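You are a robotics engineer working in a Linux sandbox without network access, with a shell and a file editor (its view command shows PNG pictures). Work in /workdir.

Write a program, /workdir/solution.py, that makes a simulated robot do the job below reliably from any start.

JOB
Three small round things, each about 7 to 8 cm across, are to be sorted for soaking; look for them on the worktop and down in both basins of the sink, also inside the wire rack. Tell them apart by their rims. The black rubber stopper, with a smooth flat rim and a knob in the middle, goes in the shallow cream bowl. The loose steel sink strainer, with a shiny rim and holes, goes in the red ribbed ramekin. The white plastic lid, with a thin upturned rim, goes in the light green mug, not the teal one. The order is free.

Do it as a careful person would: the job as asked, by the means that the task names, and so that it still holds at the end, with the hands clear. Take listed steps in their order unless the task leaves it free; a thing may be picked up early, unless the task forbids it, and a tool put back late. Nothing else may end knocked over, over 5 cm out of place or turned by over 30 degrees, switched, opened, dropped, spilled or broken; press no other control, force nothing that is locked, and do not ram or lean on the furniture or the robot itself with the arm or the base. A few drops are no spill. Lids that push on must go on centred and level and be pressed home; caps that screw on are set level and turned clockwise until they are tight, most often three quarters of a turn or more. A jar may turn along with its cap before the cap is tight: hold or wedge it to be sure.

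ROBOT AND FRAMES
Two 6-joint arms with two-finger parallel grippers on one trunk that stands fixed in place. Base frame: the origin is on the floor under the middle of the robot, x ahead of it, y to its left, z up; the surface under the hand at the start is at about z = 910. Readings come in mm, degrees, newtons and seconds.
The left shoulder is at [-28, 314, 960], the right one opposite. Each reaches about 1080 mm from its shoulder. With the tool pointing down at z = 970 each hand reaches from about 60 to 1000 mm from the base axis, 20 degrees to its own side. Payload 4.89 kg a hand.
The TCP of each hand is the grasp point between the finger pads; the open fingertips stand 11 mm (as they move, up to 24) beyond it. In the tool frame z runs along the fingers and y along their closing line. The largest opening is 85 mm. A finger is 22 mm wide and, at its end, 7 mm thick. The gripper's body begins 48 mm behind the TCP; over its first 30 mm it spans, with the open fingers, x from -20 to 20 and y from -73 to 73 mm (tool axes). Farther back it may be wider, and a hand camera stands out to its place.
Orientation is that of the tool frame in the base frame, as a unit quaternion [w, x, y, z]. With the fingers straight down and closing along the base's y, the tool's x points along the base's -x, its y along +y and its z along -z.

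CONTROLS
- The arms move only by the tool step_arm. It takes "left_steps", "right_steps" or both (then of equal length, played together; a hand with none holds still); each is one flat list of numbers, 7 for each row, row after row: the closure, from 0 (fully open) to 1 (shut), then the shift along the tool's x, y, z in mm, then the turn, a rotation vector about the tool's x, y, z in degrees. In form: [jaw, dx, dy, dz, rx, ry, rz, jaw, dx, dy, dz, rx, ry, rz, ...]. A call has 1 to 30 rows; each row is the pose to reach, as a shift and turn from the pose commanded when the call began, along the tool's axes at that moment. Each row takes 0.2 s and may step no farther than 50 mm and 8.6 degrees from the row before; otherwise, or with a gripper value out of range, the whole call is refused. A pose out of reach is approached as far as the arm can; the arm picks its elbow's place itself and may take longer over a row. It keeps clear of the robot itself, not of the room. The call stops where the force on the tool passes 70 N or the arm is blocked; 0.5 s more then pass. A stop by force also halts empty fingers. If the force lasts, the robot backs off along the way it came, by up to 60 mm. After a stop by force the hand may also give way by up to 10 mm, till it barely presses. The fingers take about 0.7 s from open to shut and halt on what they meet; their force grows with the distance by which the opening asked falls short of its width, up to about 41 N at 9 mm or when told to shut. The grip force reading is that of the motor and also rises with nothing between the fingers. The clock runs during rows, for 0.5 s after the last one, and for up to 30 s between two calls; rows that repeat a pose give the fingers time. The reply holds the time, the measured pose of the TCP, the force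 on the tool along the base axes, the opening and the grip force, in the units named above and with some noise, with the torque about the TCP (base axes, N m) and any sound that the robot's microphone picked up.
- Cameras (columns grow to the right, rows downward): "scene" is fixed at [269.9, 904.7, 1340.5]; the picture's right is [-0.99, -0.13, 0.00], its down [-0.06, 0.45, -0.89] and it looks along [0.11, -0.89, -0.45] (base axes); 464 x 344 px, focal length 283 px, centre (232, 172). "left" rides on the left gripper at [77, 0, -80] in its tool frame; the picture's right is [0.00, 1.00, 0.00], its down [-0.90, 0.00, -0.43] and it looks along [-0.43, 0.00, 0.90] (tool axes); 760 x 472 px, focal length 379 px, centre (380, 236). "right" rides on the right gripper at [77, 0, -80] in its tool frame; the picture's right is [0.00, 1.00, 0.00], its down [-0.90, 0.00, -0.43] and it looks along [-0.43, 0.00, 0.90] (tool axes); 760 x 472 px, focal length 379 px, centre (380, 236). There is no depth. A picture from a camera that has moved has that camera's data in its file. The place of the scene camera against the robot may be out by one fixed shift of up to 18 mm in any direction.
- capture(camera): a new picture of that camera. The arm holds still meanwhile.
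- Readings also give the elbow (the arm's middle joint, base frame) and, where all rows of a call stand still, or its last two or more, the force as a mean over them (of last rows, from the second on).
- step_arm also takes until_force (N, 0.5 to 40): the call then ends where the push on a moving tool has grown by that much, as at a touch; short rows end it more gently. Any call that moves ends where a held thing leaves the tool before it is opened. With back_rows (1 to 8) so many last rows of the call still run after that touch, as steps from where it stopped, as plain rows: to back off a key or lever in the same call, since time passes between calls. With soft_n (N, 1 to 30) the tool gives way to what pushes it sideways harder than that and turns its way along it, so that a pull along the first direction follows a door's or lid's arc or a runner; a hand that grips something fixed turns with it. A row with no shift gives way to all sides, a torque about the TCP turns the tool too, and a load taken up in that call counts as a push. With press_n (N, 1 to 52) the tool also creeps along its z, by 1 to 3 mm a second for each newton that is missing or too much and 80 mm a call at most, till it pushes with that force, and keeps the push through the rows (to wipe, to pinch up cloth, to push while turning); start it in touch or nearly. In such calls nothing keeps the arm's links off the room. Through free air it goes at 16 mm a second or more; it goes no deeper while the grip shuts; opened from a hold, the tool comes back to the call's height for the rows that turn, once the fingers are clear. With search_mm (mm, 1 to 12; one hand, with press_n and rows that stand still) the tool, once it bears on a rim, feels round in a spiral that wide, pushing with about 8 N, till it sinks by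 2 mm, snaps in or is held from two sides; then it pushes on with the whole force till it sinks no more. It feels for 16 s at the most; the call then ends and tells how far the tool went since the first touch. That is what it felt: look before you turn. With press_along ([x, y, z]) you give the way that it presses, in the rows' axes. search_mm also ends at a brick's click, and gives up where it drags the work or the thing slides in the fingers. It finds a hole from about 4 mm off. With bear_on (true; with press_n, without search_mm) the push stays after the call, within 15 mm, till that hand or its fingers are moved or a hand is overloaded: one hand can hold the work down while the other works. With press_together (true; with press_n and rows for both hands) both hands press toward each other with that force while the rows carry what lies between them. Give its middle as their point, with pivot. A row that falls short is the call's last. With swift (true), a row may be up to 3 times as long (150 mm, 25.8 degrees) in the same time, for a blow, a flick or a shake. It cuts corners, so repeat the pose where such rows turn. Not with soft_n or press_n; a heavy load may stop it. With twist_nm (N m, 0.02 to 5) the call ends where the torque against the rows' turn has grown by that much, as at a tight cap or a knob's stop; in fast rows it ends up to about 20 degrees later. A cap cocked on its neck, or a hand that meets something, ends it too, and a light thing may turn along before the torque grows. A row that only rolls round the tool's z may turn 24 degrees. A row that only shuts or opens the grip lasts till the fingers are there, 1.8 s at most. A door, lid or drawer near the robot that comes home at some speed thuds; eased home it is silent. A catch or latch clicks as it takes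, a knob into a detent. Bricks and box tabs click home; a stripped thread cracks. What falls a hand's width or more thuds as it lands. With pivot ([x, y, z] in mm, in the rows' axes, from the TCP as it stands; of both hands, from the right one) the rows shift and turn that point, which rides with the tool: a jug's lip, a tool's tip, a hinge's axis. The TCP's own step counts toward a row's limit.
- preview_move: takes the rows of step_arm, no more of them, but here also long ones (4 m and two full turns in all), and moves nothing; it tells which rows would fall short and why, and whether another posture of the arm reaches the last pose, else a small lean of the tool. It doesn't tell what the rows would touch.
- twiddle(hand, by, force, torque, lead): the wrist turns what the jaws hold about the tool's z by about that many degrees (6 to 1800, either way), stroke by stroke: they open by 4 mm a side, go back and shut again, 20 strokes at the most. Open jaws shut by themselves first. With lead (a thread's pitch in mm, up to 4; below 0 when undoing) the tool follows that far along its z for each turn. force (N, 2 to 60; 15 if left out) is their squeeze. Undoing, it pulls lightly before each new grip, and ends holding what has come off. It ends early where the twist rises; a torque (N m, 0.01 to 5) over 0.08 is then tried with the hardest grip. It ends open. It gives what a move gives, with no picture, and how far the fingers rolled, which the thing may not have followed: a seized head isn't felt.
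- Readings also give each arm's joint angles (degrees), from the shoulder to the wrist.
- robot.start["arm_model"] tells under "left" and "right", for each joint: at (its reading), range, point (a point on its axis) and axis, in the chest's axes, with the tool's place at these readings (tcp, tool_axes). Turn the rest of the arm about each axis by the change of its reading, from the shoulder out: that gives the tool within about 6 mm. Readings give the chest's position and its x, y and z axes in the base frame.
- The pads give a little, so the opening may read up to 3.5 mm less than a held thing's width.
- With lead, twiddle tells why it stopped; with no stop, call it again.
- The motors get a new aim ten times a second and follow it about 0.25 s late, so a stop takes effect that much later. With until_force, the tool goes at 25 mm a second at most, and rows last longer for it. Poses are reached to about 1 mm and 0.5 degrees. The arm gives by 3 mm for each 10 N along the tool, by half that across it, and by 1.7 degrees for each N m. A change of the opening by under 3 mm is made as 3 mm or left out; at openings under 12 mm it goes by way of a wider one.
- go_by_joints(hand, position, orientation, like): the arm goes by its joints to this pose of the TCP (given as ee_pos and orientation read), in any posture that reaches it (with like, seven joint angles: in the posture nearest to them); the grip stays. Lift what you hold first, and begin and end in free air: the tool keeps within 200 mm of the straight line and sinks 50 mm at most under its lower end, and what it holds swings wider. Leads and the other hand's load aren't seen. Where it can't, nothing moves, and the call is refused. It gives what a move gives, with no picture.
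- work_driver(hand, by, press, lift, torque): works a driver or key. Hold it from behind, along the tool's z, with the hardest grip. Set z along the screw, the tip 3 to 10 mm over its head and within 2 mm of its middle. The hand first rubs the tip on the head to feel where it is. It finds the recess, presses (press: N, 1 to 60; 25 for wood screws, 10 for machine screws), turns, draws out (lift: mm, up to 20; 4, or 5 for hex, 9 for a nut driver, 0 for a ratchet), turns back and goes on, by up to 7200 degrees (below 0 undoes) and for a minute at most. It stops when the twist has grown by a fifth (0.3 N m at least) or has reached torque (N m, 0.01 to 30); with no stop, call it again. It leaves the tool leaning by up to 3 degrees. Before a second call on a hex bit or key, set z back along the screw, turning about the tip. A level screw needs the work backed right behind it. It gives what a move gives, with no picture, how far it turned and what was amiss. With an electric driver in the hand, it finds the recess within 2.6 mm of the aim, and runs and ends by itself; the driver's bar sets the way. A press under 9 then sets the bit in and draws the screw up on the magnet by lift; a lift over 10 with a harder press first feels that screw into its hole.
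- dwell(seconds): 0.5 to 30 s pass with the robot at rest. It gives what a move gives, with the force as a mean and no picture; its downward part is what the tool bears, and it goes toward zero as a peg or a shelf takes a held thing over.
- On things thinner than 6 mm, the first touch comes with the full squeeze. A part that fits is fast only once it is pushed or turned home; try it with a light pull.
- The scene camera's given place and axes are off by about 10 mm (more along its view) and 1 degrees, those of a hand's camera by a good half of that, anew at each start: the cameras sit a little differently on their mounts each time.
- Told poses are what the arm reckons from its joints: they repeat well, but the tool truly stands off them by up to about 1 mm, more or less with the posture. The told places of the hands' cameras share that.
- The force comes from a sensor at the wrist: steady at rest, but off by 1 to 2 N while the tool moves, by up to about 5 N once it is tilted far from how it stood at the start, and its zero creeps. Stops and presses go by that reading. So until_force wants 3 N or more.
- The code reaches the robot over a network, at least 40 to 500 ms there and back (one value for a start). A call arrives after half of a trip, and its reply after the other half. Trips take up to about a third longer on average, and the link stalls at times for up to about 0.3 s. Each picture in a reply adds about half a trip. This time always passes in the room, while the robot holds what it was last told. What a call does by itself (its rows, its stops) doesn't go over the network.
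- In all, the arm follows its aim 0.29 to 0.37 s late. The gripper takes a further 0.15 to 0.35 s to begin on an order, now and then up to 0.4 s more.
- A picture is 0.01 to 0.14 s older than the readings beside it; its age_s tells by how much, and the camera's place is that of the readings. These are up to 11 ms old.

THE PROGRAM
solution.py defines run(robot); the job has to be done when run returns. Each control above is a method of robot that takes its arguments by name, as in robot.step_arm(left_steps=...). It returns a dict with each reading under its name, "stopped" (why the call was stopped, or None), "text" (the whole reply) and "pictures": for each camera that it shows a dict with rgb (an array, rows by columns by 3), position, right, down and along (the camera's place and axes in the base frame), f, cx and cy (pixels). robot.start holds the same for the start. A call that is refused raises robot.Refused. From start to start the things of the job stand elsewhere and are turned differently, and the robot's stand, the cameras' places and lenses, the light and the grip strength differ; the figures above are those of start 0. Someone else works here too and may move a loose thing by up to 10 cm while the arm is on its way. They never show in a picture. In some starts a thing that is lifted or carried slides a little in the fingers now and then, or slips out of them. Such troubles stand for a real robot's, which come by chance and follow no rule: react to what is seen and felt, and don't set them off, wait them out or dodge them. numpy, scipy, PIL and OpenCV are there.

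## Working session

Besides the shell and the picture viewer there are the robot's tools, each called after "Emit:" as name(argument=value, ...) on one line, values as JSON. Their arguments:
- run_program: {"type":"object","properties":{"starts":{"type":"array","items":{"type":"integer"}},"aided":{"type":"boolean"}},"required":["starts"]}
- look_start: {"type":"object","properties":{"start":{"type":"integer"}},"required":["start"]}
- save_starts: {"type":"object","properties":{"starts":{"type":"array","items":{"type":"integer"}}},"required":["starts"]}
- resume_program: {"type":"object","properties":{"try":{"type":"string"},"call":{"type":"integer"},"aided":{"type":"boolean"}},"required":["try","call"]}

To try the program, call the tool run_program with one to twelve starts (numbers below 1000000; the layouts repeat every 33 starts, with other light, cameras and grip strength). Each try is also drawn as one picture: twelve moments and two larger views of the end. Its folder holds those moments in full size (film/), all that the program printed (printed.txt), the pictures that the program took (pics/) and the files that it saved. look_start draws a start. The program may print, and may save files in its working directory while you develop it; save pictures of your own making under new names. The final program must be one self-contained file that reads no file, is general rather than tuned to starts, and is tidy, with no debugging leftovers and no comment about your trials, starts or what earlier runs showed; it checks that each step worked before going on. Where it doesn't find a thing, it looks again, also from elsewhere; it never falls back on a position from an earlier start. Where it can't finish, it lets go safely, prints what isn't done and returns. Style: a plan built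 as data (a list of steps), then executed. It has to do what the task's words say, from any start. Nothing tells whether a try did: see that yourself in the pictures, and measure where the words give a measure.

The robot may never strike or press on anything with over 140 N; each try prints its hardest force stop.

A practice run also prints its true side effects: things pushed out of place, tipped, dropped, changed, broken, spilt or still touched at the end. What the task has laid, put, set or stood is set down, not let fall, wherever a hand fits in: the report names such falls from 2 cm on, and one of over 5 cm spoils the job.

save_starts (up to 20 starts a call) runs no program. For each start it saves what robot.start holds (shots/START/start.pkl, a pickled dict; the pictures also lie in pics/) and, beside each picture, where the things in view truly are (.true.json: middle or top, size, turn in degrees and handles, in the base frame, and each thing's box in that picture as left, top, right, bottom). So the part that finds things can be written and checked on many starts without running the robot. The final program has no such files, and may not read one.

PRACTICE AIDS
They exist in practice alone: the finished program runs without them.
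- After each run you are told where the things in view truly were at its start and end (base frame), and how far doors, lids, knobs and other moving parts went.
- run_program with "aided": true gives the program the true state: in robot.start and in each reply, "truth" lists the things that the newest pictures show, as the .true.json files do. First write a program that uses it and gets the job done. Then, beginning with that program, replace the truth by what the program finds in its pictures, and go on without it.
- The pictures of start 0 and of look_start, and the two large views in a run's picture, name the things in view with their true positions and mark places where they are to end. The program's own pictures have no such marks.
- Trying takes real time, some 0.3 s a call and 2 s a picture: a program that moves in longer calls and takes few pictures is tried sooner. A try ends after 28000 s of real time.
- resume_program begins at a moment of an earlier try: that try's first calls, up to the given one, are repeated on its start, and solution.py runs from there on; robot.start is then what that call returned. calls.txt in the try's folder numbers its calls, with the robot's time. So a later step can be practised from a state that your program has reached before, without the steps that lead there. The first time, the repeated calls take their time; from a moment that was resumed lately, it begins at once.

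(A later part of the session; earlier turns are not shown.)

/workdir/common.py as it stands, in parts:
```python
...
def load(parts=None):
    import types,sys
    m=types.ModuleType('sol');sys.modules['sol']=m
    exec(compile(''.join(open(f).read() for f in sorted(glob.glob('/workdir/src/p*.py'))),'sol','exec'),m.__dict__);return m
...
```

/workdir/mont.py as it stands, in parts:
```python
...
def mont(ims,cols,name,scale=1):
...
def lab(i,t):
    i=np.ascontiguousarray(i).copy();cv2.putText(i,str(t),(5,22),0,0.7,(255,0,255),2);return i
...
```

```bash
cd /workdir && cat common.py mont.py dev/base.py t2.py; cat dev/e2.py
```

```text
import json,pickle,glob,numpy as np
def load(parts=None):
    import types,sys
    m=types.ModuleType('sol');sys.modules['sol']=m
    exec(compile(''.join(open(f).read() for f in sorted(glob.glob('/workdir/src/p*.py'))),'sol','exec'),m.__dict__);return m
def truth(s):
    s%=33;T={}
    for c in ('scene','left','right'):
        for t in json.load(open(f'/workdir/shots/{s}/pics/000_{c}.true.json'))['things']:T[t['name']]=t
    a=np.radians(T["sink strainer"]["yaw"]+90);R=np.array([[np.cos(a),-np.sin(a)],[np.sin(a),np.cos(a)]])
    o=np.array(T['sink strainer']['centre'][:2])-R@[265,-290];return T,np.array([*o,a])
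def feet(T):
    F={}
    for n,k in(('sink stopper',)*2,('sink strainer',)*2,('plastic lid',)*2,('cream bowl',)*2,('red ramekin','ramekin'),('light green mug','green mug')):
        if k not in T:continue
        t=T[k];p=np.array(t['centre'][:2]+[t['foot_top_z'][0]])
        if k=='green mug':a=np.radians(t['yaw']);p[:2]-=18.5*np.array([np.cos(a),np.sin(a)])
        F[n]=p
    return F
import pickle,sys,cv2,numpy as np
def mont(ims,cols,name,scale=1):
    ims=[cv2.resize(i,None,fx=scale,fy=scale,interpolation=cv2.INTER_AREA if scale<1 else cv2.INTER_CUBIC) for i in ims]
    h=max(i.shape[0] for i in ims);w=max(i.shape[1] for i in ims)
    rows=(len(ims)+cols-1)//cols
    M=np.zeros((rows*h,cols*w,3),np.uint8)
    for k,i in enumerate(ims):
        if i.ndim==2: i=np.dstack([i]*3)
        M[k//cols*h:k//cols*h+i.shape[0],k%cols*w:k%cols*w+i.shape[1]]=i
    cv2.imwrite(name,M[...,::-1])
def lab(i,t):
    i=np.ascontiguousarray(i).copy();cv2.putText(i,str(t),(5,22),0,0.7,(255,0,255),2);return i
if __name__=='__main__':
    for a in range(0,33,3):
        ims=[]
        for s in range(a,a+3):
            d=pickle.load(open(f'shots/{s}/start.pkl','rb'))
            ims+= [lab(d['pictures'][c]['rgb'],s) for c in('right','left')]
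        mont(ims,2,f'v/m{a}.png')
    for a in (0,12,24):
        mont([lab(pickle.load(open(f'shots/{s}/start.pkl','rb'))['pictures']['scene']['rgb'],s) for s in range(a,a+12)],4,f'v/s{a}.png')
import pickle, numpy as np
from scipy.spatial.transform import Rotation as Ro
DOWN=np.diag([-1.,1,-1])
def rot(ax,deg):
    v=np.zeros(3);v['xyz'.index(ax)]=np.radians(deg);return Ro.from_rotvec(v).as_matrix()
def ori(yaw=0,pitch=0,roll=0):
    # pitch>0: fingers point forward
    return rot('z',yaw)@rot('y',-pitch)@rot('x',roll)@DOWN
class X:
    def __init__(s,robot):
        s.r=robot;s.s=dict(robot.start);s.jaw={'left':0.,'right':0.};s.log=[]
    def pose(s,h):
        q=s.s[h+'_orientation'];return np.array(s.s[h+'_ee_pos'],float),Ro.from_quat(list(q[1:])+[q[0]]).as_matrix()
    def upd(s,r):
        s.s.update(r);s.last=r
        if r.get('stopped'):print('STOP',r['stopped'])
        return r
    def go(s,h,p,R=None,jaw=None,step=40,**k):
        p=np.array(p,float)
        if jaw is not None:s.jaw[h]=jaw
        while True:
            p0,R0=s.pose(h)
            if R is None:R=R0
            d=R0.T@(p-p0);w=np.degrees(Ro.from_matrix(R0.T@R).as_rotvec())
            n=int(max(1,np.ceil(np.linalg.norm(d)/step),np.ceil(np.linalg.norm(w)/8)))
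            rows=[]
            for i in range(1,min(n,28)+1):rows+=[s.jaw[h],*(d*i/n),*(w*i/n)]
            rows+=rows[-7:]*2
            r=s.upd(s.r.step_arm(**{h+'_steps':[float(x) for x in rows]},**k))
            if n<=28 or r.get('stopped'):return r
    def snap(s,c,tag=''):
        r=s.upd(s.r.capture(camera=c))
        e={k:v for k,v in s.s.items() if k not in('pictures','arm_model')};e['pic']=r['pictures'][c];e['cam']=c;e['tag']=tag
        s.log.append(e);return e
    def truth(s):
        return {t['name']:t for t in s.r.start['truth']} if isinstance(s.r.start['truth'],list) else s.r.start['truth']
    def save(s):
        pickle.dump(s.log,open('log.pkl','wb'))
from common import *
import time,cv2
from mont import *
S=load()
L=pickle.load(open('runs/004_start0/log.pkl','rb'));X=pickle.load(open('cal0.pkl','rb'))
d=pickle.load(open(f'shots/0/start.pkl','rb'));T,k=truth(0);F=feet(T)
A={h:S.Arm(h,d) for h in('left','right')};room=S.Room(list(A.values()));room.set_sink(k)
V=[]
for e in L[:40]:
    a=A[e['cam']];a.read(e);V.append(S.View(e['pic'],a))
t=time.time();print(S.calibrate(A['right'],[V[i] for i in(25,32,38,31,37)],room),A['right'].mount.round(2),X['right',6][:6].round(2),time.time()-t)
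A['left'].mount=X['left',6][:6]
print((S.fit_sink([V[i] for i in(0,14,15,24,38)],k+[10,20,.02],(40,15,6))-k).round(3),(S.fit_sink([V[i] for i in(1,4,5,16,17)],k+[10,20,.02],(40,15,6))-k).round(3))
for it in S.SIGNS:
    o=[]
    t=time.time()
    for i,v in enumerate(V):
        if i%2:continue
        sc,p=S.detect(it,v,room)
        if sc>.15:o.append(f"{i}:{sc:.2f}"+(str((p-F[it.name])[:2].round().astype(int)) if np.linalg.norm(p-F[it.name])<15 else 'X'+str(room.to_sink(p).astype(int))))
    print(it.name,round(time.time()-t),*o)
t=time.time();G=S.carve_rack([V[i] for i in(1,2,5,14,15)],room,F['sink strainer']);print(time.time()-t);np.save('rack.npy',G)
H=np.where(G<0,650+4*np.arange(60),640).max(2)
i=cv2.applyColorMap(((H-640)/260*255).astype(np.uint8),cv2.COLORMAP_TURBO)[...,::-1];i=cv2.resize(i,None,fx=5,fy=5,interpolation=0)
mont([i,V[26].rgb*(V[26].unhidden()[...,None]*.5+.5)],2,'v/a.png')
def run(robot):
    x=X(robot)
    def st(h,t):print(t,x.s[h+'_ee_pos'],'gap',x.s[h+'_finger_gap'],'F',x.s[h+'_wrist_force'],x.s[h+'_finger_force'],x.last.get('stopped'))
    def jaw(h,j):
        x.jaw[h]=j;x.upd(robot.step_arm(**{h+'_steps':[j,0,0,0,0,0,0]*4}));st(h,'jaw %.2f'%j)
    def tr(n):
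        x.upd(robot.capture(camera='scene'));print([t for t in x.last['truth'] if n in t['name']])
    try:
        # gripper portraits
        x.go('right',[450,-230,1150],ori(90,55))
        for yaw in(0,90):
            x.go('left',[450,20,1130],ori(yaw,0))
            for j in(0,.7,1):
                jaw('left',j);x.snap('right')
        x.go('left',[450,20,1130],ori(-90,0));x.snap('right')
        x.go('left',[450,100,1150],ori(0,0))
        x.go('right',[383,-438,1000],ori(0,0),1)
        for p in([440,-438],[383,-438],[383,-412]):
            x.go('right',p+[950]);x.go('right',p+[925],until_force=4,step=2);st('right','touch');x.go('right',p+[950])
        x.go('right',[383,-438,980],ori(90,0),0.05);x.go('right',[383,-438,931]);jaw('right',.45);x.snap('right')
        x.go('right',[383,-438,1060]);x.snap('right');x.go('right',[641,-609,1060]);x.go('right',[641,-609,1030]);x.go('right',[641,-609,960],until_force=4,step=5);st('right','mug');x.snap('right')
        jaw('right',.2);x.go('right',[641,-609,1080]);x.snap('right');tr('lid')
        x.go('right',[450,-600,1150],ori(0,0))
        # strainer
        x.go('left',[637,-27,1000],ori(-90,0),.78)
        R=rot('y',6)@ori(-90,0)
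        for d in(160,100,50):
            x.go('left',np.array([637,-27,692])-R[:,2]*d,R,until_force=6,step=10);st('left','down');x.snap('left')
        x.go('left',np.array([637,-27,680]),R,until_force=4,step=4);st('left','down');x.snap('left')
        p,_=x.pose('left');x.go('left',p+[0,0,3]);jaw('left',1);x.snap('left')
        x.go('left',p-R[:,2]*150,step=15);st('left','up');x.snap('left');tr('strainer')
        x.go('left',[560,0,1050],ori(-30,0));x.snap('left')
        x.go('left',[450,-100,1080],ori(0,0));x.go('right',[450,-290,1130],ori(90,60));x.snap('right');x.go('right',[450,-290,1080],ori(90,65));x.snap('right')
        x.go('right',[450,-600,1150],ori(0,0))
        x.go('left',[450,-220,980],ori(0,0));x.go('left',[450,-220,900],until_force=4,step=5);st('left','set');jaw('left',.7);x.go('left',[450,-220,1000]);x.snap('left');tr('strainer')
        x.go('left',[450,100,1150],ori(0,0))
        x.go('right',[450,-220,1010],ori(0,0),.75);x.snap('right');x.go('right',[450,-220,970]);x.snap('right');x.go('right',[450,-220,920],until_force=4,step=4);st('right','bottom')
        p,_=x.pose('right');x.go('right',p+[0,0,4]);jaw('right',1);x.go('right',p+[0,0,100]);x.snap('right')
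        x.go('right',[352,-557,1030]);x.snap('right');x.go('right',[352,-557,930],until_force=4,step=4);st('right','ramekin');x.snap('right');jaw('right',.78);x.go('right',[352,-557,1030]);x.snap('right');tr('strainer')
    finally:
        x.save()
```

View /workdir/start0/pics/000_scene.png

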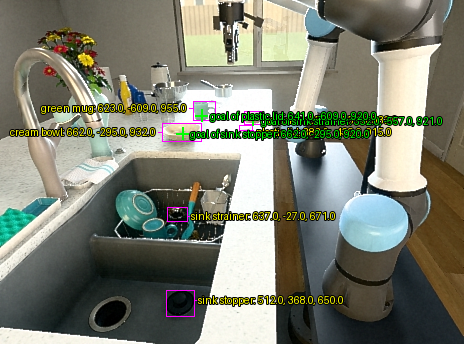

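```bash
cd /workdir && python3 -c "
import pickle
from mont import *
L=pickle.load(open('runs/004_start0/log.pkl','rb'))
mont([lab(e['pic']['rgb'],i) for i,e in enumerate(L) if i in (0,1,2,4,5,14,15,16,17,24,25,26,31,32,37,38)],4,'v/a.png',0.55)
"; ls runs/005_start0 runs/005_start0/film; cat runs/005_start0/calls.txt | head -20
```

```text
runs/005_start0:
calls.txt
film
film.png
log.pkl
pics
printed.txt
solution.py

runs/005_start0/film:
00_0s.png
01_18s.png
02_34s.png
03_53s.png
04_69s.png
05_81s.png
06_96s.png
07_112s.png
08_129s.png
09_146s.png
10_164s.png
11_179s.png
1 3.9 s step_arm
2 6.0 s step_arm
3 7.8 s step_arm
4 8.2 s capture
5 11.0 s step_arm
6 11.3 s capture
7 13.8 s step_arm
8 14.1 s capture
9 18.1 s step_arm
10 20.9 s step_arm
11 21.3 s capture
12 24.1 s step_arm
13 24.5 s capture
14 27.0 s step_arm
15 27.4 s capture
16 33.5 s step_arm
17 34.0 s capture
18 37.9 s step_arm
19 41.9 s step_arm
20 43.6 s step_arm
```

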